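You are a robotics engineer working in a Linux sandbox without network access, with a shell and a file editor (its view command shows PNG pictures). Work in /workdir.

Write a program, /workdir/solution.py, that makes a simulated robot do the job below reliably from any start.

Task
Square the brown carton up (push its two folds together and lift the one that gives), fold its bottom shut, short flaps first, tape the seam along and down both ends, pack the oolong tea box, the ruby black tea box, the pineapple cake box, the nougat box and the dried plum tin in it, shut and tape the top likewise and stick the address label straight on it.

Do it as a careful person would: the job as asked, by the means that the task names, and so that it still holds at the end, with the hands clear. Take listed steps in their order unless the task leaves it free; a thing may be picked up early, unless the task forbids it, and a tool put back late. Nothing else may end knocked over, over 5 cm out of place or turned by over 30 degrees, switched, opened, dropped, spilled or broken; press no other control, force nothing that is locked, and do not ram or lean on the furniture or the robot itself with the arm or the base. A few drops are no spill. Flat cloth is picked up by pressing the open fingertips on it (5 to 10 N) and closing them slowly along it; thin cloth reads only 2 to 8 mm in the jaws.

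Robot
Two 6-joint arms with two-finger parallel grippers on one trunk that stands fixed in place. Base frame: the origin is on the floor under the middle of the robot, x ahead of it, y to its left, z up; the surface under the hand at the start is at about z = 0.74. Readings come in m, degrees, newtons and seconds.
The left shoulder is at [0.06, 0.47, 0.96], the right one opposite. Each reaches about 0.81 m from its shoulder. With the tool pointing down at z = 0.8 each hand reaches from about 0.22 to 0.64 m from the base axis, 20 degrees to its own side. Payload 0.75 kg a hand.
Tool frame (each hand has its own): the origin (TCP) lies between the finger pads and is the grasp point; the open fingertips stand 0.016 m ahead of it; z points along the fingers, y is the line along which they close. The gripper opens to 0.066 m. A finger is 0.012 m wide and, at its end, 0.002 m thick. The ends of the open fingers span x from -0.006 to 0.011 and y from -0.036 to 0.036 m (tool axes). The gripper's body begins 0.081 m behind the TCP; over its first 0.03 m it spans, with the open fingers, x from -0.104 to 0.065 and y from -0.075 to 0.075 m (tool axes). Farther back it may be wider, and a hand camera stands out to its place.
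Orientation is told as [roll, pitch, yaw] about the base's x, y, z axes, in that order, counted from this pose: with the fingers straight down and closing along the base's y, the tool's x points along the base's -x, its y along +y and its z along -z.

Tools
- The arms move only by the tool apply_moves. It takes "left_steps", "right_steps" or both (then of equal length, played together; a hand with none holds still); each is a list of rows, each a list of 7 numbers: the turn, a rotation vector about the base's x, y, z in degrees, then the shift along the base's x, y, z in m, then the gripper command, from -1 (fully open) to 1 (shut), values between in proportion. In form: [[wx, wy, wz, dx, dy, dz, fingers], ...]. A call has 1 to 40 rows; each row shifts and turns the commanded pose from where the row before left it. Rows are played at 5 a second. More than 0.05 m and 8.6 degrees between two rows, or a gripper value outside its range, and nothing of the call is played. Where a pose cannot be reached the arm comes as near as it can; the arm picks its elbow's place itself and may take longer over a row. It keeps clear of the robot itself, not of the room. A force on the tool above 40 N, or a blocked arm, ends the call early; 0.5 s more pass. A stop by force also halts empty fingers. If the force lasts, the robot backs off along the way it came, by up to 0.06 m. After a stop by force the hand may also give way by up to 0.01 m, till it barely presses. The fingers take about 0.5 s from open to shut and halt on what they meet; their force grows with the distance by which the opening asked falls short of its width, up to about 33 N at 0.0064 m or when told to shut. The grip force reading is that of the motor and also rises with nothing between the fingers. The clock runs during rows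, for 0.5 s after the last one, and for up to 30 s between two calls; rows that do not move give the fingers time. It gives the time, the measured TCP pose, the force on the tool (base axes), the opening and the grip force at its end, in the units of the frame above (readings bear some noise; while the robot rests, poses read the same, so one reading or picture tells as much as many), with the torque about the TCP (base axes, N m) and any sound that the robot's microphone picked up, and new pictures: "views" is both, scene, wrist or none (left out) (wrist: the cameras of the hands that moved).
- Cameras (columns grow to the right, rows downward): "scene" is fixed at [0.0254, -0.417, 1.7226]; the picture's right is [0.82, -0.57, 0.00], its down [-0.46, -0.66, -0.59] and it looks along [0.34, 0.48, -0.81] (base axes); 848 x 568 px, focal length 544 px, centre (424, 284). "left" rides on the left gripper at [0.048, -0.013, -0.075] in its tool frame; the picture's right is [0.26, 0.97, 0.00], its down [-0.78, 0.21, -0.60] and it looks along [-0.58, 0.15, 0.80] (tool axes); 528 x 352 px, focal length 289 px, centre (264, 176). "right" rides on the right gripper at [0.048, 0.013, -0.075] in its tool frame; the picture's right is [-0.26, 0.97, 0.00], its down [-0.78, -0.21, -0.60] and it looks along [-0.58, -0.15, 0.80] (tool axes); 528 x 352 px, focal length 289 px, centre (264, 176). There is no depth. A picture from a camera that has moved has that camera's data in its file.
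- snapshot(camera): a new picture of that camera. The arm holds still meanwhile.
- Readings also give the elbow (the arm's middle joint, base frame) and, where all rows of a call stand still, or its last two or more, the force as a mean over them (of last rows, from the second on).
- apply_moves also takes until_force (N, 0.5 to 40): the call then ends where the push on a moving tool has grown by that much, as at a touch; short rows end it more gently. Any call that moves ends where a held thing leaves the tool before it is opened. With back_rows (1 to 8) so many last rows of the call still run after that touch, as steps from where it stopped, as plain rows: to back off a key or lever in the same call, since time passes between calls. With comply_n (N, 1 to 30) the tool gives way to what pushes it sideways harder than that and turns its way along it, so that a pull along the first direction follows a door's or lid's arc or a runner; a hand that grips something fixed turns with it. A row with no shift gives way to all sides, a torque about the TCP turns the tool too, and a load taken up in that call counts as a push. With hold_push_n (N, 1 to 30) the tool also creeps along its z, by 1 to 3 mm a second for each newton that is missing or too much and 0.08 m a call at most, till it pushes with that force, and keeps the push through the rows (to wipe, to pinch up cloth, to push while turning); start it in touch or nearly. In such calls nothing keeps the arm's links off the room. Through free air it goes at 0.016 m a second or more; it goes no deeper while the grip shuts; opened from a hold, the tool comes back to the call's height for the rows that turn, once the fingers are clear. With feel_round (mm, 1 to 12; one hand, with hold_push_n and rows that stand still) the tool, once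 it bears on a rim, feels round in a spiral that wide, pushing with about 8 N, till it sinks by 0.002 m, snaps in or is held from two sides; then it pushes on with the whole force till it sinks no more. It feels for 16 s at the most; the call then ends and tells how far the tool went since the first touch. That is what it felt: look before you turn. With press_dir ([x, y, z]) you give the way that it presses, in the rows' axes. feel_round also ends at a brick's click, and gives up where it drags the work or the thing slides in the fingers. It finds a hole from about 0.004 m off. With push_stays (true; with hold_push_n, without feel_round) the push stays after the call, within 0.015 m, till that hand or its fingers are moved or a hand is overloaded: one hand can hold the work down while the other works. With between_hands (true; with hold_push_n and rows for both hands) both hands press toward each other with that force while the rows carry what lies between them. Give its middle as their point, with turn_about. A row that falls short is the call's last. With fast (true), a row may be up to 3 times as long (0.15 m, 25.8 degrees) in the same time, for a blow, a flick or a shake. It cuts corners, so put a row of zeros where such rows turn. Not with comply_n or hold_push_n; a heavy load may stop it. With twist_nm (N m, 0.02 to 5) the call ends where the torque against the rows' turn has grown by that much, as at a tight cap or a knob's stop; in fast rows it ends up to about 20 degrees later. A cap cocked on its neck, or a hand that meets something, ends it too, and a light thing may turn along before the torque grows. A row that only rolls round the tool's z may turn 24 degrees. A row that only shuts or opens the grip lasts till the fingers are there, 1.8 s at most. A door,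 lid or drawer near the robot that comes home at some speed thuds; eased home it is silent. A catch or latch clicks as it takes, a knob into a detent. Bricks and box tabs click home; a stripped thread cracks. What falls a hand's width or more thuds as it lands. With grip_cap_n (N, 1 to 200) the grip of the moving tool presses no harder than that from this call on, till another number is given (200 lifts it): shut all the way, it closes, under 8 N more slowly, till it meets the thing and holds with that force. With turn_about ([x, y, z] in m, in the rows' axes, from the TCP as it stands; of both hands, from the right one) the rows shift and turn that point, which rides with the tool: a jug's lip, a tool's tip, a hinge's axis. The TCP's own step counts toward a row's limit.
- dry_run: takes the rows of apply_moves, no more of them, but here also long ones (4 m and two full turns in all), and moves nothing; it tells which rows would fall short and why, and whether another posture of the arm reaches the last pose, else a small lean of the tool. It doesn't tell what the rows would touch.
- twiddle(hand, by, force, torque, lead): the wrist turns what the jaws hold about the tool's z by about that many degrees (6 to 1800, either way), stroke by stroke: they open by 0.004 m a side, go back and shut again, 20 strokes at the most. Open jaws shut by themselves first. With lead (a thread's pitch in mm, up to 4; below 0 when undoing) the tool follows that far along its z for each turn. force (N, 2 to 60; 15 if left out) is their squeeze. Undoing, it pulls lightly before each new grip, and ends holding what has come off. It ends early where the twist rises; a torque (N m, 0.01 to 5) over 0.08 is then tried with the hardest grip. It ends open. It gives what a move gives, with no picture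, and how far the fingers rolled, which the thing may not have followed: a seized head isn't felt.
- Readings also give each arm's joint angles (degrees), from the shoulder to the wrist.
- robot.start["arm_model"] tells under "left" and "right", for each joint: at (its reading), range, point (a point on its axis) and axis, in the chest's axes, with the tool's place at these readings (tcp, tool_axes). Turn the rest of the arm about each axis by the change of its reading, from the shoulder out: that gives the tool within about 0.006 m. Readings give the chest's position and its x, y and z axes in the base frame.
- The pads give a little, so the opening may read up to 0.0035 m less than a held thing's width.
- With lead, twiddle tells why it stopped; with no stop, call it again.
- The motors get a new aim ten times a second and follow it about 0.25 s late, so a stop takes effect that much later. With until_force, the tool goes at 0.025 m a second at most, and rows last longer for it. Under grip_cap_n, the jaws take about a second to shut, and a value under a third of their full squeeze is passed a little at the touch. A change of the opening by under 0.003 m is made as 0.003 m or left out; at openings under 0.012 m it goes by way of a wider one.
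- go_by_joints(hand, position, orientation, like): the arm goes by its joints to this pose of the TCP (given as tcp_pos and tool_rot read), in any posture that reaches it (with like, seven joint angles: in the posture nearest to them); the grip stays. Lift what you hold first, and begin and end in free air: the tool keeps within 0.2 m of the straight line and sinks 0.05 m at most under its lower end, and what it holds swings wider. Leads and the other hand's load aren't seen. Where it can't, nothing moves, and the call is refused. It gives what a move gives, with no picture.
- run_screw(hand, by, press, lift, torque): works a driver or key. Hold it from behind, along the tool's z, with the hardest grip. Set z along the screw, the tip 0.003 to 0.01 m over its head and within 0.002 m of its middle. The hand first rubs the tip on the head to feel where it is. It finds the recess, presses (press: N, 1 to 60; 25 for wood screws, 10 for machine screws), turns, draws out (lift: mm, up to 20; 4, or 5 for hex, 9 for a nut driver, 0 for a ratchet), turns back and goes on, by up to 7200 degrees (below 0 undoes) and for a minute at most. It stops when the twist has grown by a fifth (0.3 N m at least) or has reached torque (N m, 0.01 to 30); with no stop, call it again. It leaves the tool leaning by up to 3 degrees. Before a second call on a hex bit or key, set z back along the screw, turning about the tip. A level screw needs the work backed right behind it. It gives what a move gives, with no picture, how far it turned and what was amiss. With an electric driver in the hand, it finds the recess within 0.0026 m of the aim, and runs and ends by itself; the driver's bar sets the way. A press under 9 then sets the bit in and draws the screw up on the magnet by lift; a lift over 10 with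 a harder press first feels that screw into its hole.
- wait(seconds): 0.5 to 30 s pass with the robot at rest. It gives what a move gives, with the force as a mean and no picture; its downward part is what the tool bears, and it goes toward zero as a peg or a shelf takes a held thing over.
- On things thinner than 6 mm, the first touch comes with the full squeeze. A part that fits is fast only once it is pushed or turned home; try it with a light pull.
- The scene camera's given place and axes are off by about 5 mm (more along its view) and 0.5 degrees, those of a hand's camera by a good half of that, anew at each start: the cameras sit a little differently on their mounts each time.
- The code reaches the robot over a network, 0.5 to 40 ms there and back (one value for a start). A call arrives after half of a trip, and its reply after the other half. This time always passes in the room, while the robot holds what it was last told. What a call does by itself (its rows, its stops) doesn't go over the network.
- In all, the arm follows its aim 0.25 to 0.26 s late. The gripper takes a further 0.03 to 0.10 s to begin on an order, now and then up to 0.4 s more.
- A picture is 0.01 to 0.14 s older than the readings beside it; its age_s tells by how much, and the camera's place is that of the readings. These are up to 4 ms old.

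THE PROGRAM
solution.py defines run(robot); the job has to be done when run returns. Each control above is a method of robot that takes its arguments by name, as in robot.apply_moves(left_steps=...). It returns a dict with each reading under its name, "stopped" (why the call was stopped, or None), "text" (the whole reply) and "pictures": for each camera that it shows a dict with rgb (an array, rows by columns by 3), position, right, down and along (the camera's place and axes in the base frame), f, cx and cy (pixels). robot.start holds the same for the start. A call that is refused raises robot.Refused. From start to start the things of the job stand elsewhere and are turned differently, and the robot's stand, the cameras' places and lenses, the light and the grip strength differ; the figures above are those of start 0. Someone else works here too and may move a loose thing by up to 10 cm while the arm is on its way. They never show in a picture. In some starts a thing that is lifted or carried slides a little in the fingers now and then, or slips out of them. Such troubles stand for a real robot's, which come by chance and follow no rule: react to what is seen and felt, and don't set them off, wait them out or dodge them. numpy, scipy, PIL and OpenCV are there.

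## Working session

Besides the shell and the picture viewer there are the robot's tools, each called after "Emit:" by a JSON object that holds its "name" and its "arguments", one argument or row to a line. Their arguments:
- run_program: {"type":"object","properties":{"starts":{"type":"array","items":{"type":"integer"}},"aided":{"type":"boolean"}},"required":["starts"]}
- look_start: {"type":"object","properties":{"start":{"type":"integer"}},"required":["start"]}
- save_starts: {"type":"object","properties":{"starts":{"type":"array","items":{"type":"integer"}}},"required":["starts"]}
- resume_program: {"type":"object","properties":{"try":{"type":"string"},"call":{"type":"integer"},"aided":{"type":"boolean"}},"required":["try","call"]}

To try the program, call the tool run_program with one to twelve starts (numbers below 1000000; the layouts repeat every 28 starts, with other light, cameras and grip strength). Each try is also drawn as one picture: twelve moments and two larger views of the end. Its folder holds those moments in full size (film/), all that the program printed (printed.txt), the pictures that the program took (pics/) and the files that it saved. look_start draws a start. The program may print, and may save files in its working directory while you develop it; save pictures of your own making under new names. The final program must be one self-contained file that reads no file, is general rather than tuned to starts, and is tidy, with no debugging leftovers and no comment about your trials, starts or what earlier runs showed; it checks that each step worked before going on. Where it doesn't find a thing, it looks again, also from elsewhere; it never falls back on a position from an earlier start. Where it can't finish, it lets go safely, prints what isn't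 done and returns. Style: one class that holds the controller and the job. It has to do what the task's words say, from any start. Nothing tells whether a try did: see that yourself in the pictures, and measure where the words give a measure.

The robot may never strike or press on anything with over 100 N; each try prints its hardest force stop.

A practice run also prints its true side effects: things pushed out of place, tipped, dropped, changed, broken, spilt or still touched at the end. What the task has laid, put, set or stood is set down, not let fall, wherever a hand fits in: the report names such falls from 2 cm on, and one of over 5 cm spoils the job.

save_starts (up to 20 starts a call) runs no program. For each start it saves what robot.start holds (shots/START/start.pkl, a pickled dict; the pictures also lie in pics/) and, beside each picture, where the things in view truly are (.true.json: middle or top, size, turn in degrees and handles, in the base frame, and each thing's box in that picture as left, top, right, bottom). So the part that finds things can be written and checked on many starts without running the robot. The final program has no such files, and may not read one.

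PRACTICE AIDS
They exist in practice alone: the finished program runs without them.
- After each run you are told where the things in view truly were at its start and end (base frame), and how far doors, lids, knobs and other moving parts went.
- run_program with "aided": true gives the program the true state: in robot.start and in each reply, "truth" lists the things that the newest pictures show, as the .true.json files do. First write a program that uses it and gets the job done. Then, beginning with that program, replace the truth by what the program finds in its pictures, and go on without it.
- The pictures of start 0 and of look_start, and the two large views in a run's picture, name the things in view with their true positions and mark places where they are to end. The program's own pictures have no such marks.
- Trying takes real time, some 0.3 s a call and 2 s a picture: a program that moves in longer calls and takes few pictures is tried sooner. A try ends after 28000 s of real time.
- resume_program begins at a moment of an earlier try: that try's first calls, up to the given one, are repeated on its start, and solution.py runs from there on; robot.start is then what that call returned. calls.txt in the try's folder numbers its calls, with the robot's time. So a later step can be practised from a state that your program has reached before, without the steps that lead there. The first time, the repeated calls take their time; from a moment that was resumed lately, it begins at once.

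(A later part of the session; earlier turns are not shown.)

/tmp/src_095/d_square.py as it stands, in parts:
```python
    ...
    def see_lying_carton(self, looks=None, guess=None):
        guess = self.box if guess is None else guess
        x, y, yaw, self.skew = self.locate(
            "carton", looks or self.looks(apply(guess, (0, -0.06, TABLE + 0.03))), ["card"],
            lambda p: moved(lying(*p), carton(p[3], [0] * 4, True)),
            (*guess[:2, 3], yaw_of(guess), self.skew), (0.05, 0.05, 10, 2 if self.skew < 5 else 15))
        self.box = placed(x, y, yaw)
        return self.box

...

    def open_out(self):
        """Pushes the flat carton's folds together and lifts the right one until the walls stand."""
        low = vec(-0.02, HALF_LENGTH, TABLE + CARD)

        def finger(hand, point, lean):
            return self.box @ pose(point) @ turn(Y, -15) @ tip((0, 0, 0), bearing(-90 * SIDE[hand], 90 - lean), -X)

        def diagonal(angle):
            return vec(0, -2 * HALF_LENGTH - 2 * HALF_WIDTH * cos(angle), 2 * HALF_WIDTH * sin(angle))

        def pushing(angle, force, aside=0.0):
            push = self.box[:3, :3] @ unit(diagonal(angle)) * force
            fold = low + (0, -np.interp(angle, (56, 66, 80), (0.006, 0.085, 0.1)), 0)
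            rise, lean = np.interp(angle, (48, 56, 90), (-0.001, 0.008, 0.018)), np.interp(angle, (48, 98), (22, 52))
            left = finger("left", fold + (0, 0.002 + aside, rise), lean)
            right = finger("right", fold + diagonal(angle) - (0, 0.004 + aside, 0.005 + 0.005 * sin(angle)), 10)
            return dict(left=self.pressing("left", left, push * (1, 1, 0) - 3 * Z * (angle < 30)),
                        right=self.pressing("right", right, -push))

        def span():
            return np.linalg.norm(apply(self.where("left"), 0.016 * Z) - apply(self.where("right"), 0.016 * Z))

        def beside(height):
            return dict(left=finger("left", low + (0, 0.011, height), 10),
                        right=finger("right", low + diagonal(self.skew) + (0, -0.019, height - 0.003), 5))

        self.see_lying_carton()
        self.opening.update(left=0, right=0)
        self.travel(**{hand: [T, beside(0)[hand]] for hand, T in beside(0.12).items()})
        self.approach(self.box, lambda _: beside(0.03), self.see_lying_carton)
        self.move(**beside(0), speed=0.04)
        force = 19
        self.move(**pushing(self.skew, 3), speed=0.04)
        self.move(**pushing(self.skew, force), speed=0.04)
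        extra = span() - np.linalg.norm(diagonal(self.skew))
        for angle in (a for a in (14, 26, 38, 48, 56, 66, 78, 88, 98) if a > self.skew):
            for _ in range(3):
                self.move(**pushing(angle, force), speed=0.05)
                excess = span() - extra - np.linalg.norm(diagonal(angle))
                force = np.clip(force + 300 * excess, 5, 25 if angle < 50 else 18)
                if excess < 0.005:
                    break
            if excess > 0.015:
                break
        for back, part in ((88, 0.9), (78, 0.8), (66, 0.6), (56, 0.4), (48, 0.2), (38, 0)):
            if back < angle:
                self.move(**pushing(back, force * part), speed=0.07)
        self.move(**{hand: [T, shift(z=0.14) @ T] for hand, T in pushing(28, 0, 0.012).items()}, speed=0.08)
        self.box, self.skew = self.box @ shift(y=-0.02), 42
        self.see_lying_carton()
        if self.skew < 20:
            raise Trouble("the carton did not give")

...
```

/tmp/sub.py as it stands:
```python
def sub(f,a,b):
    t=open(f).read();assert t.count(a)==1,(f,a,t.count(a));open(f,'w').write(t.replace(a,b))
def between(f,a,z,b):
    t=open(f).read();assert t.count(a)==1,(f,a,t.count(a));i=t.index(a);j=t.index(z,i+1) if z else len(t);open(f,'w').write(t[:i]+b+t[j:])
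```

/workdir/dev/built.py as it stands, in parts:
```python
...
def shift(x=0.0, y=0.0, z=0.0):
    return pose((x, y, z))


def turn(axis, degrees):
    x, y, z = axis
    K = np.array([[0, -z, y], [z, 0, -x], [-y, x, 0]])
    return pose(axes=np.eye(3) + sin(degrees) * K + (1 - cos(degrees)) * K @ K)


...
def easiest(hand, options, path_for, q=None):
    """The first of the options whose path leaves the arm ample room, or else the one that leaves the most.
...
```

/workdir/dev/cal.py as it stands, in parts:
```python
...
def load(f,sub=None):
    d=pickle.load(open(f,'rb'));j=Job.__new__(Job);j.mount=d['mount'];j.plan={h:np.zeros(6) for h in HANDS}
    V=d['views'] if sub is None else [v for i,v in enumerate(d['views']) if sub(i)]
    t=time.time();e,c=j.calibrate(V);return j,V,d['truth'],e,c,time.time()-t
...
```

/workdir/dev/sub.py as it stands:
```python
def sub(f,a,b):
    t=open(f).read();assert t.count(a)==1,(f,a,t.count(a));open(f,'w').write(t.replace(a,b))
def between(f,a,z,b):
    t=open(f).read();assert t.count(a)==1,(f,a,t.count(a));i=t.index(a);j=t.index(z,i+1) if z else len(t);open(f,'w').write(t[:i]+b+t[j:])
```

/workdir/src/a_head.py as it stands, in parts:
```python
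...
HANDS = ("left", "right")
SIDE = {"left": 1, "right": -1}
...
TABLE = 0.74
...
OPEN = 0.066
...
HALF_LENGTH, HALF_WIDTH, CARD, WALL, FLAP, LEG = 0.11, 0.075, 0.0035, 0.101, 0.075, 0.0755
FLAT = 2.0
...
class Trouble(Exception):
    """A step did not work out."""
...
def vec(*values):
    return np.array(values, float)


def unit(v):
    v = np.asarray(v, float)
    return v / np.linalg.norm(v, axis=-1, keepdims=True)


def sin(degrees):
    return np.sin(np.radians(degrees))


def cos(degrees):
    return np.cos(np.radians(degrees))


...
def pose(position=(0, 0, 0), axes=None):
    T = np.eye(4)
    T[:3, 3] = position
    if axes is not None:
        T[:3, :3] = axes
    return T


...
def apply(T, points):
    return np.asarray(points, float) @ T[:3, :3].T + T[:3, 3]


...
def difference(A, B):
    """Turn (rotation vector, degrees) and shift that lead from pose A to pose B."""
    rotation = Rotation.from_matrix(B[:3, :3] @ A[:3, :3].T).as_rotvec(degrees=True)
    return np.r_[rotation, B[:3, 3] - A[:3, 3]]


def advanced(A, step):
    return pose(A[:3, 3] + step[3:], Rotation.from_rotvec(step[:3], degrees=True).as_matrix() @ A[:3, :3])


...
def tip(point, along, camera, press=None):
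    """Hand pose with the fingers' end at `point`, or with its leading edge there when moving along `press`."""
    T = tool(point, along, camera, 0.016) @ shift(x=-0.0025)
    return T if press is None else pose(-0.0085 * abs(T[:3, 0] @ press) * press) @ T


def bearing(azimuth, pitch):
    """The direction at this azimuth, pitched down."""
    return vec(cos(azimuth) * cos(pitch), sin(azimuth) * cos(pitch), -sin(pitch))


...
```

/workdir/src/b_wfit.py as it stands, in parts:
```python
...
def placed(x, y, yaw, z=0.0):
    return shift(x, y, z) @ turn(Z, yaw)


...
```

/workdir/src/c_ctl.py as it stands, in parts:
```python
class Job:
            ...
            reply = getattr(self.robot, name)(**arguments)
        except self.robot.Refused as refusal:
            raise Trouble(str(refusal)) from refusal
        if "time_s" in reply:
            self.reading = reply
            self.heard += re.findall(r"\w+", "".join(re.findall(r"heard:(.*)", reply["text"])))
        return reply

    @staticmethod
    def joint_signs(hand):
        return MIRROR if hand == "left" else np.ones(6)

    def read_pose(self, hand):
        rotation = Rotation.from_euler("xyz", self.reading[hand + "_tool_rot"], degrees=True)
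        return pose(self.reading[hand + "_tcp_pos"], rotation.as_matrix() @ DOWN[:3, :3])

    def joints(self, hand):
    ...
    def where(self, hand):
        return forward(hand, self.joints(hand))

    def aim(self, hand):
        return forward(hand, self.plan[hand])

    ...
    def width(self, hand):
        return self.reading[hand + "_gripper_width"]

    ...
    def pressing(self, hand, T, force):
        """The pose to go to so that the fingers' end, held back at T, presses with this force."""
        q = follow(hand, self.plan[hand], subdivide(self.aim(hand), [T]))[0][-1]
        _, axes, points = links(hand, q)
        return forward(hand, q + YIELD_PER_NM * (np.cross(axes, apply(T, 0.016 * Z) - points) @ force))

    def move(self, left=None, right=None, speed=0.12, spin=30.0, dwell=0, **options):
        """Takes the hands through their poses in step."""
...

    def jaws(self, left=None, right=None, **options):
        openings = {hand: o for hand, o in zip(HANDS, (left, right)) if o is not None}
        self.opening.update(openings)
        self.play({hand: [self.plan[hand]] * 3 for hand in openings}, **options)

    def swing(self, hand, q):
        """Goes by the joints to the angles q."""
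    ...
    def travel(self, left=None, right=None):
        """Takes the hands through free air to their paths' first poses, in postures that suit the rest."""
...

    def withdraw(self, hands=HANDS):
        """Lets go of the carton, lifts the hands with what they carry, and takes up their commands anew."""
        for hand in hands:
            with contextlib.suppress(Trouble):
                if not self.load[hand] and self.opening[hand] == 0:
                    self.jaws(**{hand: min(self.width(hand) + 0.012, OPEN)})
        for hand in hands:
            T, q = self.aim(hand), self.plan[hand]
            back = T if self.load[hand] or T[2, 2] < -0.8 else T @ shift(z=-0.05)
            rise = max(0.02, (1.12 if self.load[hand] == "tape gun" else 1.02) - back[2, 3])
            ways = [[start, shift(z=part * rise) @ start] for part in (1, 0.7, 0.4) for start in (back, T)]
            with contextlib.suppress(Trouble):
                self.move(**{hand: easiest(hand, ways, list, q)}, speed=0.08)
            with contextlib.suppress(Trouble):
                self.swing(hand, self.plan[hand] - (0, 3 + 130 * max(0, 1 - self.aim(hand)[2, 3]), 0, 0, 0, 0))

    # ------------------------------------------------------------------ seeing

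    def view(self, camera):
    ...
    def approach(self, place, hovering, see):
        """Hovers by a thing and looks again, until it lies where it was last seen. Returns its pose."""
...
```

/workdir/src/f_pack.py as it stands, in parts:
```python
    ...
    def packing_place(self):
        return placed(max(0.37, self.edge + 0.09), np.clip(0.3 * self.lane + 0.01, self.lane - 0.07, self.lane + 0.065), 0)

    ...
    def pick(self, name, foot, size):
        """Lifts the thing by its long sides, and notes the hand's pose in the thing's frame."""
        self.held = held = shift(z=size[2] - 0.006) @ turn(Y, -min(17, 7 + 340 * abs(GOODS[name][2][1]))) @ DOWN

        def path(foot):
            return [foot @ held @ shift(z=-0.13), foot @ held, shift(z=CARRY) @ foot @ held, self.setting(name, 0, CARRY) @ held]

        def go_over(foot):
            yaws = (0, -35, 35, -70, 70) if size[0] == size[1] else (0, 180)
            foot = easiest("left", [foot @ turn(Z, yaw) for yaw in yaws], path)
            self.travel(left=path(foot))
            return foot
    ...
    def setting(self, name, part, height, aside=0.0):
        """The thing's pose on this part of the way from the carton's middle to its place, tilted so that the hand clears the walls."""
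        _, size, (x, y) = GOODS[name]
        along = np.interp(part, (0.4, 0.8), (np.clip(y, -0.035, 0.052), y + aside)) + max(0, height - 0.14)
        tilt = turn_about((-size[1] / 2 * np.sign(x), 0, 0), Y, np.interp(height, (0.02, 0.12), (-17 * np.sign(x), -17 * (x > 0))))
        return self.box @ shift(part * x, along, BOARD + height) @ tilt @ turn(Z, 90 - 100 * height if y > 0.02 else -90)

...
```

```bash
cd /workdir && python3 - <<'E'
import sys;sys.path.insert(0,'dev')
from sub import *
sub('src/f_pack.py','''        self.held = held = shift(z=size[2] - 0.006) @ turn(Y, -min(17, 7 + 340 * abs(GOODS[name][2][1]))) @ DOWN
''','''        y = GOODS[name][2][1]
        grips = [shift(z=size[2] - 0.006) @ turn(Y, -lean) @ DOWN for lean in (min(17, 7 + 340 * abs(y)), *(22, 27) * (y < 0))]
        self.held = held = easiest("left", grips, lambda T: [self.setting(name, *stop) @ T for stop in ((0.8, 0.046), (1, 0))])
''')
sub('src/f_pack.py','placed(max(0.37, self.edge + 0.09), np.clip(0.3 * self.lane + 0.01,','placed(max(0.362, self.edge + 0.085), np.clip(0.3 * self.lane + 0.013,')
E
for s in 13 16 2; do echo == $s; awk '/SAVED ready/{f=1} f{print} /SAVED opened/{exit}' runs/096_start$s/out.txt | cut -c1-190 | head -42; done
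```

```text
== 13
SAVED ready call 34
   fit7 card n3 (424,152,0,4) q0.63 sd(0,0,0,0)
       Kw=178 
   fit8 card n3 (424,152,0,4) q0.64 sd(0,0,0,0)
[41] 97s approach l:(402,278,793) e(-1,1,4) r(0,-1,0) F(1,-1,2) w0 r:(397,-128,811) e(-3,-1,14) r(1,-1,1) F(1,0,3) w0 
   fit9 card n3 (425,152,-1,5) q0.54 sd(2,0,1,0)
       rw=2 
   fit10 card n3 (503,148,0,4) q0.14 sd(4,1,1,1)
[47] 101s open_out l:(406,274,762) e(1,-1,3) r(0,0,0) F(-9,5,12) w0 r:(399,-129,768) e(0,-1,-1) r(0,0,0) F(1,1,2) w0 
[48] 103s open_out l:(410,265,762) e(8,3,7) r(-1,-2,1) F(-8,15,20) w0 r:(400,-118,768) e(1,-3,-3) r(0,1,-1) F(3,3,-3) w0 
[49] 104s open_out l:(411,263,763) e(13,22,0) r(1,-2,3) F(-4,32,1) w0 r:(412,-118,774) e(13,-32,-15) r(-4,2,-2) F(-1,-33,1) w0 
[50] 105s open_out l:(411,262,763) e(13,21,0) r(1,-2,3) F(-2,29,0) w0 r:(413,-118,786) e(15,-34,-21) r(-4,1,-2) F(0,-30,-2) w0 
[51] 107s open_out l:(411,262,764) e(13,21,0) r(1,-2,3) F(-4,30,0) w0 r:(420,-108,827) e(26,-32,-4) r(-3,0,-3) F(-2,-30,7) w0 
[52] 108s open_out l:(413,261,764) e(12,22,-3) r(1,-1,3) F(0,29,-1) w0 r:(419,-78,874) e(29,-17,22) r(1,-2,-3) F(0,-23,16) w0 
[53] 109s open_out l:(412,261,763) e(10,19,-4) r(1,-1,3) F(4,20,0) w0 r:(417,-62,889) e(28,-14,24) r(1,-3,-2) F(1,-20,20) w0 
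[54] 110s open_out l:(410,258,770) e(9,13,-4) r(1,-1,3) F(6,6,-6) w0 r:(414,-43,900) e(25,-9,27) r(2,-3,-2) F(-1,-11,10) w0 
  [55] !! stopped in row 1 (right hand): the force on the tool passed its limit at 40 N (the readings are from after the stop); the commanded pose is now the measured one
[55] 110s open_out l:(408,256,771) e(0,0,0) r(0,0,0) F(-1,2,0) w0 r:(408,-42,882) e(0,0,0) r(0,0,0) F(4,3,-1) w0 
# trying again: stopped in row 1 (right hand): the force on the tool passed its limit at 40 N (the readings are from after the stop); the commanded pose is now the measured one
#   line [1574, 937, 654, 683]
       carton(427,139,749,-89,3) Kw=109 lw=71 rw=71 
  [59] !! heard: thud
[59] 116s withdraw l:(414,250,1025) e(6,-6,5) r(-1,-1,-1) F(0,0,-3) w12 
  swing left (-21,-8,110,-27,54,-4)
[61] 120s withdraw r:(422,-37,1035) e(14,5,15) r(1,-1,-2) F(-1,-2,-2) w12 
  swing right (53,22,65,-7,70,54)
   fit11 card n3 (435,196,-8,36) q0.50 sd(1,1,0,0)
       carton(425,201,745,-97,2) Kw=144 lw=36 rw=36 tea(508,341,766,-97,0) 
   fit12 card n3 (434,196,-8,36) q0.50 sd(1,1,0,0)
[69] 130s approach l:(433,318,795) e(4,-4,6) r(-1,-1,0) F(-2,-2,16) w0 r:(379,-51,876) e(-1,0,2) r(0,0,0) F(0,1,2) w0 
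   fit13 card n3 (431,187,-7,40) q0.41 sd(2,1,0,0)
   fit14 card n3 (504,191,-7,32) q0.22 sd(3,1,1,0)
   fit15 card n3 (431,187,-7,40) q0.41 sd(2,1,0,0)
   fit16 card n3 (503,181,-12,26) q0.17 sd(4,2,1,1)
# trying again: the carton is not to be seen
#   line [1574, 929, 843, 870, 835]
       nougat(396,356,763,-97,1) 
[79] 141s withdraw l:(430,331,1003) e(0,9,-17) r(2,3,1) F(-1,0,-4) w12 
  swing left (-18,-6,103,-8,64,-7)
[81] 145s withdraw r:(377,-48,1016) e(-3,2,-4) r(0,0,0) F(-2,-4,-2) w12 
  swing right (57,24,61,-11,81,65)
   fit17 card n3 (429,194,-7,38) q0.48 sd(1,1,0,0)
== 16
SAVED ready call 34
   fit7 card n3 (422,207,0,3) q0.82 sd(0,0,0,0)
       Kw=178 rw=2 
   fit8 card n3 (422,207,0,3) q0.82 sd(0,0,0,0)
[41] 99s approach l:(398,332,794) e(-2,1,5) r(0,-1,0) F(1,-1,2) w0 r:(399,-71,806) e(-3,2,13) r(2,-1,0) F(0,2,1) w0 
   fit9 card n3 (422,208,0,3) q0.79 sd(1,0,0,0)
       carton(420,205,742,-90,0) 
   fit10 card n3 (422,208,0,3) q0.78 sd(1,0,0,0)
[48] 103s open_out l:(400,333,761) e(0,1,1) r(0,0,0) F(-8,3,10) w0 r:(402,-70,766) e(1,2,2) r(0,0,0) F(-2,-3,2) w0 
  [49] !! stopped in row 7 (left hand): the force on the tool passed its limit at 44 N (the readings are from after the stop); the commanded pose is now the measured one
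[49] 105s open_out l:(401,329,761) e(0,0,0) r(0,0,0) F(1,0,1) w0 r:(402,-64,766) e(0,0,0) r(0,0,0) F(1,0,0) w0 
# trying again: stopped in row 7 (left hand): the force on the tool passed its limit at 44 N (the readings are from after the stop); the commanded pose is now the measured one
#   line [1574, 932, 654, 683]
       carton(420,201,742,-90,0) 
[53] 112s withdraw l:(409,332,1019) e(8,3,-1) r(0,0,1) F(0,0,-4) w12 
  swing left (-15,-13,112,-17,59,-5)
[55] 117s withdraw r:(410,-55,1022) e(8,9,2) r(0,0,0) F(-1,0,-4) w12 
  swing right (52,20,67,-6,73,52)
   fit11 card n3 (445,215,10,3) q0.83 sd(0,0,0,0)
       carton(443,213,742,-81,0) 
   fit12 card n3 (445,215,10,3) q0.83 sd(0,0,0,0)
[63] 127s approach l:(403,336,790) e(0,2,1) r(0,0,0) F(1,0,2) w0 r:(470,-62,796) e(0,3,2) r(0,0,0) F(2,1,2) w0 
   fit13 card n3 (445,216,10,3) q0.75 sd(1,0,0,0)
   fit14 card n3 (445,216,10,3) q0.75 sd(1,0,0,0)
[70] 132s open_out l:(403,336,761) e(0,2,1) r(0,0,0) F(-13,4,12) w0 r:(469,-63,762) e(-2,1,-1) r(0,0,0) F(-3,-4,3) w0 
  [71] !! stopped in row 7 (left hand): the force on the tool passed its limit at 45 N (the readings are from after the stop); the commanded pose is now the measured one
[71] 134s open_out l:(404,333,762) e(0,0,0) r(0,0,0) F(0,0,-1) w0 r:(466,-59,761) e(0,0,0) r(0,0,0) F(-3,-4,0) w0 
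# trying again: stopped in row 7 (left hand): the force on the tool passed its limit at 45 N (the readings are from after the stop); the commanded pose is now the measured one
#   line [1574, 932, 654, 683]
       carton(443,211,742,-80,0) 
[75] 141s withdraw l:(410,336,1021) e(5,3,1) r(0,-1,0) F(0,-1,-4) w12 
  swing left (-17,-13,112,-11,58,-19)
[77] 146s withdraw r:(469,-55,1031) e(3,4,11) r(1,-1,0) F(-9,-7,-4) w12 
  swing right (46,32,47,-2,81,35)
   fit15 card n3 (444,214,10,3) q0.83 sd(0,0,0,0)
   fit16 card n3 (444,214,10,3) q0.83 sd(0,0,0,0)
[85] 157s approach l:(402,334,789) e(0,1,0) r(0,0,0) F(1,-1,2) w0 r:(470,-67,792) e(0,-1,-2) r(0,0,0) F(1,2,2) w0 
   fit17 card n3 (445,215,10,3) q0.76 sd(1,0,0,0)
   fit18 card n3 (445,215,10,3) q0.76 sd(1,0,0,0)
[90] 160s open_out l:(405,333,761) e(2,-1,1) r(0,0,0) F(-7,2,9) w0 r:(472,-63,765) e(1,2,2) r(0,0,0) F(-2,-3,2) w0 
[91] 162s open_out l:(407,330,760) e(4,11,4) r(1,-1,1) F(-8,13,18) w0 r:(469,-50,764) e(1,1,0) r(0,0,0) F(6,6,-2) w0 
[92] 164s open_out l:(409,321,763) e(4,22,-2) r(2,0,2) F(-5,25,-1) w0 r:(477,-54,766) e(23,-35,-13) r(-3,0,-2) F(2,-27,-2) w0 
== 2
SAVED ready call 34
   fit7 card n3 (473,157,0,1) q0.79 sd(0,0,0,0)
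       carton(470,155,742,-90,0) Kw=178 
   fit8 card n3 (473,157,0,1) q0.79 sd(0,0,0,0)
[41] 97s approach l:(446,282,792) e(-4,1,2) r(0,-1,0) F(1,0,2) w0 r:(451,-122,805) e(-2,1,16) r(1,-1,1) F(1,2,2) w0 
   fit9 card n3 (471,158,1,2) q0.62 sd(1,0,0,0)
       rw=2 
   fit10 card n3 (551,154,1,1) q0.20 sd(3,1,0,2)
[47] 101s open_out l:(448,283,758) e(0,1,-1) r(0,0,0) F(1,-1,2) w0 r:(453,-123,760) e(0,-1,-1) r(0,0,0) F(-4,-3,2) w0 
[48] 103s open_out l:(447,270,756) e(3,2,2) r(0,0,0) F(0,5,5) w0 r:(453,-113,760) e(1,-4,-1) r(0,0,0) F(5,2,-3) w0 
[49] 104s open_out l:(452,269,758) e(12,23,-4) r(1,-1,2) F(-2,27,-2) w0 r:(462,-113,764) e(12,-35,-15) r(-3,2,-2) F(-2,-30,0) w0 
[50] 105s open_out l:(452,269,759) e(12,22,-3) r(0,-1,3) F(-1,24,-3) w0 r:(464,-109,793) e(18,-33,-12) r(-2,1,-2) F(-2,-25,0) w0 
[51] 106s open_out l:(453,269,759) e(13,22,-2) r(0,-1,3) F(-3,24,-3) w0 r:(465,-93,833) e(23,-25,5) r(-1,-1,-3) F(-2,-22,7) w0 
[52] 108s open_out l:(454,268,760) e(10,21,-6) r(0,0,3) F(-1,20,-4) w0 r:(464,-78,856) e(24,-22,8) r(-1,-2,-2) F(-4,-23,13) w0 
[53] 108s open_out l:(453,268,759) e(9,19,-5) r(0,0,2) F(2,14,0) w0 r:(463,-59,874) e(24,-18,13) r(0,-2,-2) F(0,-17,11) w0 
[54] 110s open_out l:(451,266,769) e(7,14,-4) r(0,0,2) F(6,12,-4) w0 r:(460,-42,888) e(22,-13,18) r(1,-3,-2) F(-2,-14,14) w0 
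[55] 112s open_out l:(448,177,775) e(2,-1,0) r(-1,0,0) F(-4,3,1) w0 r:(447,-92,882) e(4,-1,0) r(0,0,0) F(4,4,0) w0 
[56] 112s open_out l:(450,175,772) e(1,-1,-1) r(-1,-1,0) F(1,1,1) w0 r:(451,-84,891) e(3,-2,-1) r(0,0,0) F(-6,-7,0) w0 
[57] 114s open_out l:(450,176,774) e(1,0,-1) r(-1,0,0) F(0,1,1) w0 r:(450,-62,893) e(3,-3,-1) r(0,0,0) F(-5,-7,0) w0 
[58] 115s open_out l:(454,177,775) e(5,0,1) r(-1,-1,1) F(-4,3,2) w0 r:(451,-37,892) e(4,-4,-1) r(0,0,-1) F(-7,-9,0) w0 
[59] 116s open_out l:(450,174,774) e(1,-2,-1) r(-1,0,0) F(4,-1,-4) w0 r:(452,-60,894) e(5,-1,-1) r(0,0,-1) F(6,6,0) w0 
[60] 117s open_out l:(450,174,773) e(2,-4,0) r(-1,-1,0) F(0,2,-3) w0 r:(452,-82,893) e(3,1,0) r(0,0,-1) F(6,5,0) w0 
[61] 118s open_out l:(448,186,769) e(-1,-4,-1) r(-1,-1,0) F(3,-1,-3) w0 r:(453,-100,885) e(3,1,-1) r(0,0,0) F(5,4,-1) w0 
[62] 119s open_out l:(447,266,767) e(-1,-3,0) r(-1,0,0) F(4,-1,-3) w0 r:(452,-47,873) e(2,-1,-1) r(0,0,0) F(-5,-6,0) w0 
[63] 120s open_out l:(449,265,758) e(0,-4,0) r(-1,0,-1) F(-3,2,2) w0 r:(453,-64,860) e(2,0,-2) r(0,0,0) F(6,7,-1) w0 
[64] 121s open_out l:(449,269,756) e(1,-1,-1) r(0,0,0) F(0,0,1) w0 r:(456,-84,842) e(3,-1,-1) r(0,0,0) F(5,6,-1) w0 
[65] 124s open_out l:(447,283,894) e(2,-1,1) r(0,0,0) F(0,0,-3) w0 r:(458,-109,962) e(5,0,0) r(0,0,-1) F(-1,0,-3) w0 
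   fit11 card n3 (493,141,-4,44) q0.69 sd(0,0,0,0)
       carton(489,140,742,-94,0) Kw=135 rw=45 
   fit12 card n3 (493,141,-4,44) q0.69 sd(0,0,0,0)
SAVED opened call 71
```

```bash
cd /workdir && for d in runs/096_start* runs/09[345]_start*; do [ -f $d/out.txt ] && echo $(basename $d) $(grep -m1 -A3 "SAVED ready" $d/out.txt | grep -m1 -o "card n3 ([^)]*)") $(grep -m3 "open_out l" $d/out.txt | sed -E 's/.*l:\(([^)]*)\) e(\S*) r\S* F(\S*) w0 r:\(([^)]*)\) e(\S*).*/| \1 e\2 F\3 R \4 /; s/R [-0-9]*,[-0-9]*,/R/') "|" $(grep "open_out l" $d/out.txt | head -9 | tail -6 | sed -E 's/.*r:\([^,]*,[^,]*,([^)]*)\).*/\1/'); done; sed -n 1,97p src/b_vision.py
```

```text
096_start1 card n3 (425,103,0,2) | 402,222,761 e(-1,-3,1) F(-3,2,2) R761 | 401,213,757 e(1,1,3) F(1,3,4) R761 | 406,212,759 e(8,21,-6) F(-1,30,-1) R764 | 790 829 866 877 888 883
096_start13 card n3 (424,152,0,4) | 406,274,762 e(1,-1,3) F(-9,5,12) R768 | 410,265,762 e(8,3,7) F(-8,15,20) R768 | 411,263,763 e(13,22,0) F(-4,32,1) R774 | 786 827 874 889 900 882
096_start15 card n3 (418,54,0,2) | 400,180,759 e(0,1,0) F(-3,3,2) R761 | 401,170,758 e(5,5,3) F(-6,16,22) R760 | 403,166,760 e(8,23,-7) F(-3,29,0) R762 | 793 829 862 881 888 895
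096_start16 card n3 (422,207,0,3) | 400,333,761 e(0,1,1) F(-8,3,10) R766 | 401,329,761 e(0,0,0) F(1,0,1) R766 | 403,336,761 e(0,2,1) F(-13,4,12) R762 | 761 765 764 766 794 832
096_start2 card n3 (473,157,0,1) | 448,283,758 e(0,1,-1) F(1,-1,2) R760 | 447,270,756 e(3,2,2) F(0,5,5) R760 | 452,269,758 e(12,23,-4) F(-2,27,-2) R764 | 793 833 856 874 888 882
096_start24 card n3 (420,157,1,3) | 400,280,760 e(-1,0,1) F(-7,3,7) R765 | 402,275,760 e(4,9,4) F(-8,16,21) R761 | 405,270,763 e(10,24,-1) F(-2,30,1) R766 | 790 830 865 876 892 882
096_start27 card n3 (473,201,0,2) | 455,324,758 e(0,-1,-2) F(-3,1,2) R760 | 452,317,756 e(2,7,2) F(-1,8,12) R760 | 455,312,758 e(11,23,-1) F(0,27,-3) R763 | 796 836 857 873 884 880
096_start3 card n3 (468,104,2,1) | 442,235,758 e(0,2,-2) F(1,-2,2) R757 | 442,224,756 e(3,6,1) F(-6,12,15) R758 | 448,220,761 e(12,24,-4) F(-3,27,0) R763 | 793 829 860 872 882 893
096_start4 card n3 (467,6,0,3) | 444,132,761 e(-1,1,1) F(-2,0,6) R765 | 447,122,760 e(5,5,6) F(-2,10,17) R764 | 450,117,764 e(12,25,-5) F(-4,28,0) R766 | 792 825 858 878 888 881
096_start5 card n3 (472,104,0,2) | 450,227,759 e(-1,-1,0) F(-3,3,2) R762 | 449,218,758 e(2,4,4) F(1,8,9) R760 | 451,216,759 e(8,23,-4) F(-2,27,-1) R766 | 792 828 860 874 887 881
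096_start8 card n3 (419,156,0,2) | 396,281,760 e(-1,0,0) F(-2,2,2) R760 | 393,271,757 e(-1,5,2) F(-2,6,8) R758 | 398,269,759 e(6,23,-5) F(-2,32,0) R761 | 793 833 866 875 886 885
096_start9 card n3 (515,158,0,2) | 493,282,759 e(0,-1,-1) F(-4,2,2) R764 | 492,272,758 e(3,4,4) F(-4,9,12) R762 | 493,269,760 e(11,25,0) F(-2,26,1) R766 | 796 832 853 872 886 881
093_start1 card n3 (425,103,0,2) | 402,223,758 e(-1,-2,-1) F(-3,2,2) R761 | 402,214,757 e(3,3,2) F(-2,8,12) R762 | 407,211,760 e(11,21,-5) F(0,31,0) R765 | 789 824 863 876 889 883
093_start16 card n3 (421,207,0,3) | 401,330,761 e(1,-2,1) F(-5,2,5) R766 | 402,326,760 e(5,9,5) F(-9,18,22) R766 | 402,319,761 e(8,22,0) F(-3,29,-1) R770 | 797 835 860 879 895 907
093_start2 card n3 (473,157,1,1) | 448,281,759 e(0,-1,0) F(0,0,3) R760 | 445,268,755 e(1,0,1) F(0,3,3) R759 | 451,268,758 e(11,22,-4) F(-1,28,-3) R763 | 791 834 857 875 889 883
093_start24 card n3 (420,156,1,2) | 402,280,761 e(2,-1,1) F(-1,1,3) R764 | 403,273,760 e(5,6,4) F(-3,12,14) R761 | 408,269,763 e(13,23,-1) F(-2,31,1) R765 | 789 833 867 879 892 883
093_start4 card n3 (466,6,0,3) |
093_start9 card n3 (515,158,0,2) | 496,281,760 e(2,-1,1) F(-2,0,4) R762 | 493,271,757 e(4,4,4) F(-3,6,10) R761 | 495,268,760 e(12,24,0) F(0,25,-2) R765 | 796 831 854 872 885 881
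094_start9 |
095_start1 card n3 (425,103,0,2) | 402,230,758 e(-1,2,-1) F(0,0,6) R762 | 403,220,757 e(3,6,2) F(-5,11,17) R762 | 407,216,760 e(10,23,-5) F(-4,31,-1) R765 | 791 826 866 876 888 883
095_start12 card n3 (525,158,1,1) | 501,279,761 e(0,-2,2) F(-4,1,2) R755 | 497,270,755 e(1,4,2) F(-1,4,6) R757 | 501,269,758 e(10,27,-2) F(-3,26,-3) R762 | 797 832 849 871 884 879
095_start15 card n3 (419,54,0,2) | 399,178,759 e(1,0,0) F(-3,3,2) R760 | 398,168,757 e(4,3,3) F(-4,10,14) R759 | 403,165,761 e(9,22,-7) F(-4,29,0) R762 | 791 829 862 880 887 896
095_start16 card n3 (421,207,0,3) | 400,330,761 e(1,-1,1) F(-10,5,13) R767 | 401,327,760 e(5,10,5) F(-6,15,19) R766 | 403,319,762 e(10,22,1) F(-2,30,0) R772 | 796 836 861 879 895 907
095_start2 card n3 (473,157,0,1) | 448,281,758 e(-1,-1,-1) F(0,0,3) R760 | 447,270,756 e(3,3,2) F(1,3,3) R758 | 453,270,759 e(13,24,-3) F(-2,29,-3) R763 | 793 833 856 873 886 882
095_start24 card n3 (420,157,1,3) | 401,282,760 e(1,1,1) F(-7,5,8) R763 | 403,276,760 e(5,9,5) F(-7,16,20) R760 | 407,270,763 e(12,24,-1) F(-2,30,0) R765 | 790 832 866 878 890 882
095_start26 card n3 (461,209,1,1) | 435,332,758 e(-2,-1,-2) F(0,1,2) R760 | 435,319,757 e(1,1,2) F(-3,7,8) R757 | 441,320,760 e(12,22,0) F(0,29,-1) R763 | 793 832 855 873 886 878
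095_start3 card n3 (467,107,2,1) | 441,234,759 e(0,3,-1) F(1,-2,2) R758 | 441,223,756 e(3,5,2) F(-3,9,10) R758 | 447,219,761 e(12,23,-4) F(-3,26,-1) R763 | 793 829 860 872 883 893
095_start4 card n3 (467,6,0,3) | 446,130,761 e(0,0,2) F(-4,3,1) R764 | 447,121,760 e(6,4,7) F(-3,9,16) R762 | 453,116,765 e(14,24,-4) F(-2,27,0) R765 | 790 821 855 877 887 880
095_start5 card n3 (472,104,0,2) | 450,228,760 e(-1,-1,0) F(-3,2,2) R762 | 450,220,758 e(2,6,5) F(-1,9,10) R759 | 452,216,761 e(8,24,-3) F(-2,27,0) R766 | 791 828 858 874 886 881
095_start8 card n3 (419,156,0,2) | 398,280,757 e(0,0,-2) F(-4,2,4) R759 | 398,275,757 e(3,9,2) F(-3,10,13) R757 | 402,271,760 e(10,25,-4) F(-3,32,2) R762 | 791 833 865 875 887 883
095_start9 card n3 (515,157,0,2) | 495,281,759 e(1,-1,-1) F(-4,2,3) R765 | 494,273,758 e(4,6,4) F(0,8,10) R761 | 494,269,760 e(11,25,0) F(-1,25,0) R767 | 795 830 852 873 887 880
# ---------------------------------------------------------------------- cameras
# A view is a dict: rgb, pose (camera to base), f and centre (pixels).


def camera_pose(picture):
    axes = np.column_stack([picture["right"], picture["down"], picture["along"]])
    return pose(picture["position"], Rotation.from_matrix(axes).as_matrix())


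def project(view, points):
    """Pixels of points, and their depth."""
    local = apply(inverse(view["pose"]), points)
    return view["centre"] + view["f"] * local[..., :2] / np.maximum(local[..., 2:], 0.01), local[..., 2]


def sight(view, pixels):
    """Directions in which pixels look."""
    flat = (np.asarray(pixels, float) - view["centre"]) / view["f"]
    return unit(np.concatenate([flat, np.ones_like(flat[..., :1])], -1) @ view["pose"][:3, :3].T)


def feature_tracks(views):
    """Features seen in three or more views: each sighting's view, feature and pixel."""
    sift, pixels, marks = cv2.SIFT_create(1500, contrastThreshold=0.02), [], []
    for view in views:
        lit = cv2.dilate(view["rgb"].max(2), np.ones((9, 9))) > 90
        keys, found = sift.detectAndCompute(cv2.cvtColor(view["rgb"], cv2.COLOR_RGB2GRAY), np.uint8(lit))
        pixels.append(np.array([key.pt for key in keys]) - 0.25)
        marks.append(np.sqrt(found / found.sum(1, keepdims=True)))
    first, pairs = np.cumsum([0] + [len(p) for p in pixels]), []
    for i, j in itertools.combinations(range(len(views)), 2):
        likeness = marks[i] @ marks[j].T
        a, b = np.arange(len(likeness)), likeness.argmax(1)
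        second, best = np.partition(likeness, -2, 1)[:, -2:].T
        across = unit(np.cross(sight(views[i], pixels[i]), views[j]["pose"][:3, 3] - views[i]["pose"][:3, 3]))
        keep = ((likeness.argmax(0)[b] == a) & (1 - best < 0.6 * (1 - second))
                & (np.abs((across * sight(views[j], pixels[j][b])).sum(1)) < 0.2)
                & (np.linalg.norm(pixels[i] - pixels[j][b], axis=1) > 6))
        a, b = a[keep], b[keep]
        if len(a) >= 12:
            flat = [(pixels[k][n] - views[k]["centre"]) / views[k]["f"] for k, n in ((i, a), (j, b))]
            agree = cv2.findEssentialMat(*flat, np.eye(3), cv2.RANSAC, 0.999, 0.0035)[1]
            if agree is not None and agree.sum() >= 12:
                pairs.append(np.c_[first[i] + a, first[j] + b][agree.ravel() > 0])
    if not pairs:
        raise Trouble("the cameras find nothing to calibrate on")
    pairs = np.concatenate(pairs)
    graph = sparse.coo_matrix((np.ones(len(pairs)), tuple(pairs.T)), shape=(first[-1], first[-1]))
    feature = sparse.csgraph.connected_components(graph, directed=False)[1]
    keep = np.bincount(feature)[feature] >= 3
    seen_in = np.repeat(np.arange(len(views)), np.diff(first))
    return seen_in[keep], np.unique(feature[keep], return_inverse=True)[1], np.concatenate(pixels)[keep]


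def bundle(views, cameras, spread):
    """Bundle adjustment of the errors (zero, give or take `spread`) that `cameras` turns into the views' poses.
    Returns them with their covariance."""
    seen_in, feature, pixels = feature_tracks(views)
    f = np.array([view["f"] for view in views])[seen_in, None]
    flat = (pixels - np.array([view["centre"] for view in views])[seen_in]) / f
    n, errors = len(views), np.zeros(len(spread))
    per_feature = sparse.csr_matrix((np.ones(len(feature)), (feature, np.arange(len(feature)))))
    play = np.tile([0.08, 0.08, 0.08, 0.0006, 0.0006, 0.0006], n)
    wobble, poses = np.zeros(6 * n), cameras(errors)
    basis = np.array([np.concatenate([difference(a, b) for a, b in zip(poses, cameras(0.1 * step))])
                      for step in np.diag(spread)]).T / 0.1
    basis = np.c_[basis, np.diag(play)]
    for scale in (30, 30, 20, 15, 10, 7, 5, 3, 2, 1.5, 1, 1, 0.8, 0.8, 0.8, 0.8):
        poses = np.array([advanced(T, w) for T, w in zip(cameras(errors), wobble.reshape(n, 6))])[seen_in]
        axes, eyes = poses[:, :3, :3], poses[:, :3, 3]
        if scale == 30:
            rays = unit(np.einsum("nij,nj->ni", axes, np.c_[flat, np.ones(len(flat))]))
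            off = np.eye(3) - rays[:, :, None] * rays[:, None, :]
            points = np.linalg.solve((per_feature @ off.reshape(-1, 9)).reshape(-1, 3, 3) + 1e-6 * np.eye(3),
                                     (per_feature @ np.einsum("nij,nj->ni", off, eyes))[..., None])[..., 0]
        offset = points[feature] - eyes
        local = np.einsum("nji,nj->ni", axes, offset)
        depth = np.maximum(local[:, 2:], 0.05)
        miss = (local[:, :2] / depth - flat) * f
        weight = (local[:, 2:] > 0.15) / scale / (1 + (miss ** 2).sum(1, keepdims=True) / scale ** 2)
        by_point = axes.transpose(0, 2, 1)[:, :2] - (local[:, :2] / depth)[:, :, None] * axes[:, None, :, 2]
        by_point *= (weight * f / depth)[:, :, None]
        by_view = np.zeros((len(feature), 2, n, 6))
        by_view[np.arange(len(feature)), :, seen_in] = np.dstack(
            [np.radians(np.cross(by_point, offset[:, None])), -by_point])
        rows = np.dstack([by_view.reshape(-1, 2, 6 * n), (weight * miss)[:, :, None]])
        mixed = (per_feature @ (by_point.transpose(0, 2, 1) @ rows).reshape(len(rows), -1)).reshape(len(points), 3, -1)
        own = (per_feature @ (by_point.transpose(0, 2, 1) @ by_point).reshape(-1, 9)).reshape(-1, 3, 3)
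        solved = np.linalg.solve(own + np.eye(3) * (10 + 1e-5 * np.einsum("nii->n", own))[:, None, None], mixed)
        normal = np.tensordot(rows, rows, ((0, 1), (0, 1))) - np.tensordot(mixed, solved, ((0, 1), (0, 1)))
        covariance = np.linalg.inv(basis.T @ normal[:-1, :-1] @ basis + np.eye(basis.shape[1]))
        step = -covariance @ (basis.T @ normal[:-1, -1] + np.r_[errors / spread, wobble / play])
        points -= solved @ np.r_[basis @ step, 1]
        errors, wobble = errors + spread * step[:len(spread)], wobble + play * step[len(spread):]
    return errors, covariance[:len(spread), :len(spread)] * np.outer(spread, spread)
```

```bash
cd /workdir && python3 - <<'E'
import sys;sys.path.insert(0,'dev')
from sub import *
sub('src/d_square.py','''(0.05, 0.05, 10, 2 if self.skew < 5 else 15))
''','''(0.05, 0.05, 10, 2 if self.skew < 5 else 15),
            least=0.5 if self.skew < 5 else 0.42)
''')
between('src/d_square.py','    def open_out(self):','    @staticmethod','''    def open_out(self):
        """Pushes the flat carton's folds together and lifts the right one until the walls stand."""
        low, floor = vec(-0.02, HALF_LENGTH, TABLE + CARD), dict.fromkeys(HANDS, 0.0)

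        def finger(hand, point, lean):
            return self.box @ pose(point + floor[hand] * Z) @ turn(Y, -15) @ tip((0, 0, 0), bearing(-90 * SIDE[hand], 90 - lean), -X)

        def diagonal(angle):
            return vec(0, -2 * HALF_LENGTH - 2 * HALF_WIDTH * cos(angle), 2 * HALF_WIDTH * sin(angle))

        def pushing(angle, force, aside=0.0):
            push = self.box[:3, :3] @ unit(diagonal(angle)) * force
            fold = low + (0, -np.interp(angle, (56, 66, 80), (0.006, 0.085, 0.1)), 0)
            rise, lean = np.interp(angle, (48, 56, 90), (-0.001, 0.008, 0.018)), np.interp(angle, (48, 98), (22, 52))
            left = finger("left", fold + (0, 0.002 + aside, rise), lean)
            right = finger("right", fold + diagonal(angle) - (0, 0.004 + aside, 0.005 + 0.005 * sin(angle)), 10)
            return dict(left=self.pressing("left", left, push * (1, 1, 0) - 3 * Z * (angle < 30)),
                        right=self.pressing("right", right, -push))

        def span():
            return np.linalg.norm(apply(self.where("left"), 0.016 * Z) - apply(self.where("right"), 0.016 * Z))

        def beside(height):
            return dict(left=finger("left", low + (0, 0.011, height - 0.002), 10),
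                        right=finger("right", low + (0, diagonal(FLAT)[1] - 0.019, height - 0.002), 5))

        self.see_lying_carton()
        if self.skew > 24:
            return
        self.opening.update(left=0, right=0)
        self.travel(**{hand: [T, beside(0)[hand]] for hand, T in beside(0.12).items()})
        self.approach(self.box, lambda _: beside(0.033), self.see_lying_carton)
        floor.update(self.touch_down(beside(0)))
        angle = start = FLAT if self.skew < 6 else self.skew
        force = 19
        with contextlib.suppress(Trouble):
            self.move(**pushing(start, 3), speed=0.04)
            self.move(**pushing(start, force), speed=0.04)
            extra = span() - np.linalg.norm(diagonal(start))
            for angle in (a for a in (14, 26, 38, 48, 56, 66, 78, 88, 98) if a > start):
                for _ in range(3):
                    self.move(**pushing(angle, force), speed=0.05)
                    excess = span() - extra - np.linalg.norm(diagonal(angle))
                    force = np.clip(force + 300 * excess, 5, 25 if angle < 50 else 18)
                    if excess < 0.005:
                        break
                if excess > 0.015:
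                    break
        for back, part in ((88, 0.9), (78, 0.8), (66, 0.6), (56, 0.4), (48, 0.2), (38, 0)):
            if back < angle:
                self.move(**pushing(back, force * part), speed=0.07)
        self.move(**{hand: [T, shift(z=0.14) @ T] for hand, T in pushing(np.clip(angle - 20, start, 28), 0, 0.012).items()}, speed=0.08)
        self.box, self.skew = self.box @ shift(y=-0.02), max(start, 0.43 * angle)
        self.see_lying_carton()
        if self.skew < 24:
            raise Trouble("the carton did not give")

''')
sub('src/c_ctl.py','''    def jaws(self,''','''    def touch_down(self, poses):
        """Lowers the fingers until they meet the table, about at these poses. Returns how much higher they meet it."""
        falling = poses
        for height in np.arange(0.008, -0.006, -0.0015):
            self.move(**{hand: shift(z=height) @ T for hand, T in falling.items()}, speed=0.04)
            falling = {hand: T for hand, T in falling.items() if self.reading[hand + "_force"][2] < 6}
            if not falling:
                break
        return {hand: self.where(hand)[2, 3] - T[2, 3] for hand, T in poses.items()}

    def jaws(self,''')
between('src/c_ctl.py','    def withdraw(self','    # ------','''    def withdraw(self, hands=HANDS):
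        """Lets go of the carton, lifts the hands with what they carry, and takes up their commands anew."""
        for hand in hands:
            with contextlib.suppress(Trouble):
                if not self.load[hand] and self.opening[hand] == 0 and self.width(hand) > 0.0008:
                    self.jaws(**{hand: min(self.width(hand) + 0.012, OPEN)})
        for hand in hands:
            T, q = self.aim(hand), self.plan[hand]
            back = T if self.load[hand] or T[2, 2] < -0.8 else T @ shift(z=-0.05)
            rise = max(0.02, (1.12 if self.load[hand] == "tape gun" else 1.02) - back[2, 3])
            ways = [[start, pose(part * rise * Z - inward * bearing(q[0], 0)) @ start]
                    for part in (1, 0.7, 0.4) for inward in (0, 0.04, 0.08) for start in (back, T)]
            with contextlib.suppress(Trouble):
                self.move(**{hand: easiest(hand, ways, lambda way: [advanced(way[0], difference(*way) / 3), way[1]], q)}, speed=0.08)
            with contextlib.suppress(Trouble):
                self.swing(hand, self.plan[hand] - (0, 3 + 130 * max(0, 1 - self.aim(hand)[2, 3]), 0, 0, 0, 0))

''')
E
grep -n "def room_along" -A6 src/a_head.py;  for d in runs/096_start*; do grep -B3 "SAVED opened" $d/out.txt | grep -o "fit.*" | tail -1; done
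```

```text
229:def room_along(hand, q, path):
230-    """The least room along a path from the angles q. A straight wrist and the ledge count as limits, too."""
231-    path = subdivide(forward(hand, q), path)
232-    angles, room = follow(hand, q, path)
233-    return min(room, np.abs(np.array(angles)[:, 4]).min() - 6, *map(over_ledge, path))
234-
235-
fit12 card n3 (439,80,-4,45) q0.72 sd(0,0,0,0)
fit12 card n3 (436,27,-5,47) q0.77 sd(1,0,0,0)
fit20 card n3 (458,210,7,35) q0.70 sd(0,0,0,0)
fit12 card n3 (493,141,-4,44) q0.69 sd(0,0,0,0)
fit12 card n3 (434,148,-2,44) q0.63 sd(0,0,0,0)
fit12 card n3 (497,188,-6,43) q0.73 sd(0,1,0,0)
fit12 card n3 (490,97,-3,45) q0.61 sd(0,0,0,0)
fit12 card n3 (481,-14,-4,46) q0.64 sd(0,1,0,0)
fit12 card n3 (489,94,-3,43) q0.73 sd(0,1,0,0)
fit12 card n3 (437,145,-3,45) q0.74 sd(0,0,0,0)
fit12 card n3 (539,142,-5,45) q0.72 sd(0,1,0,0)
```

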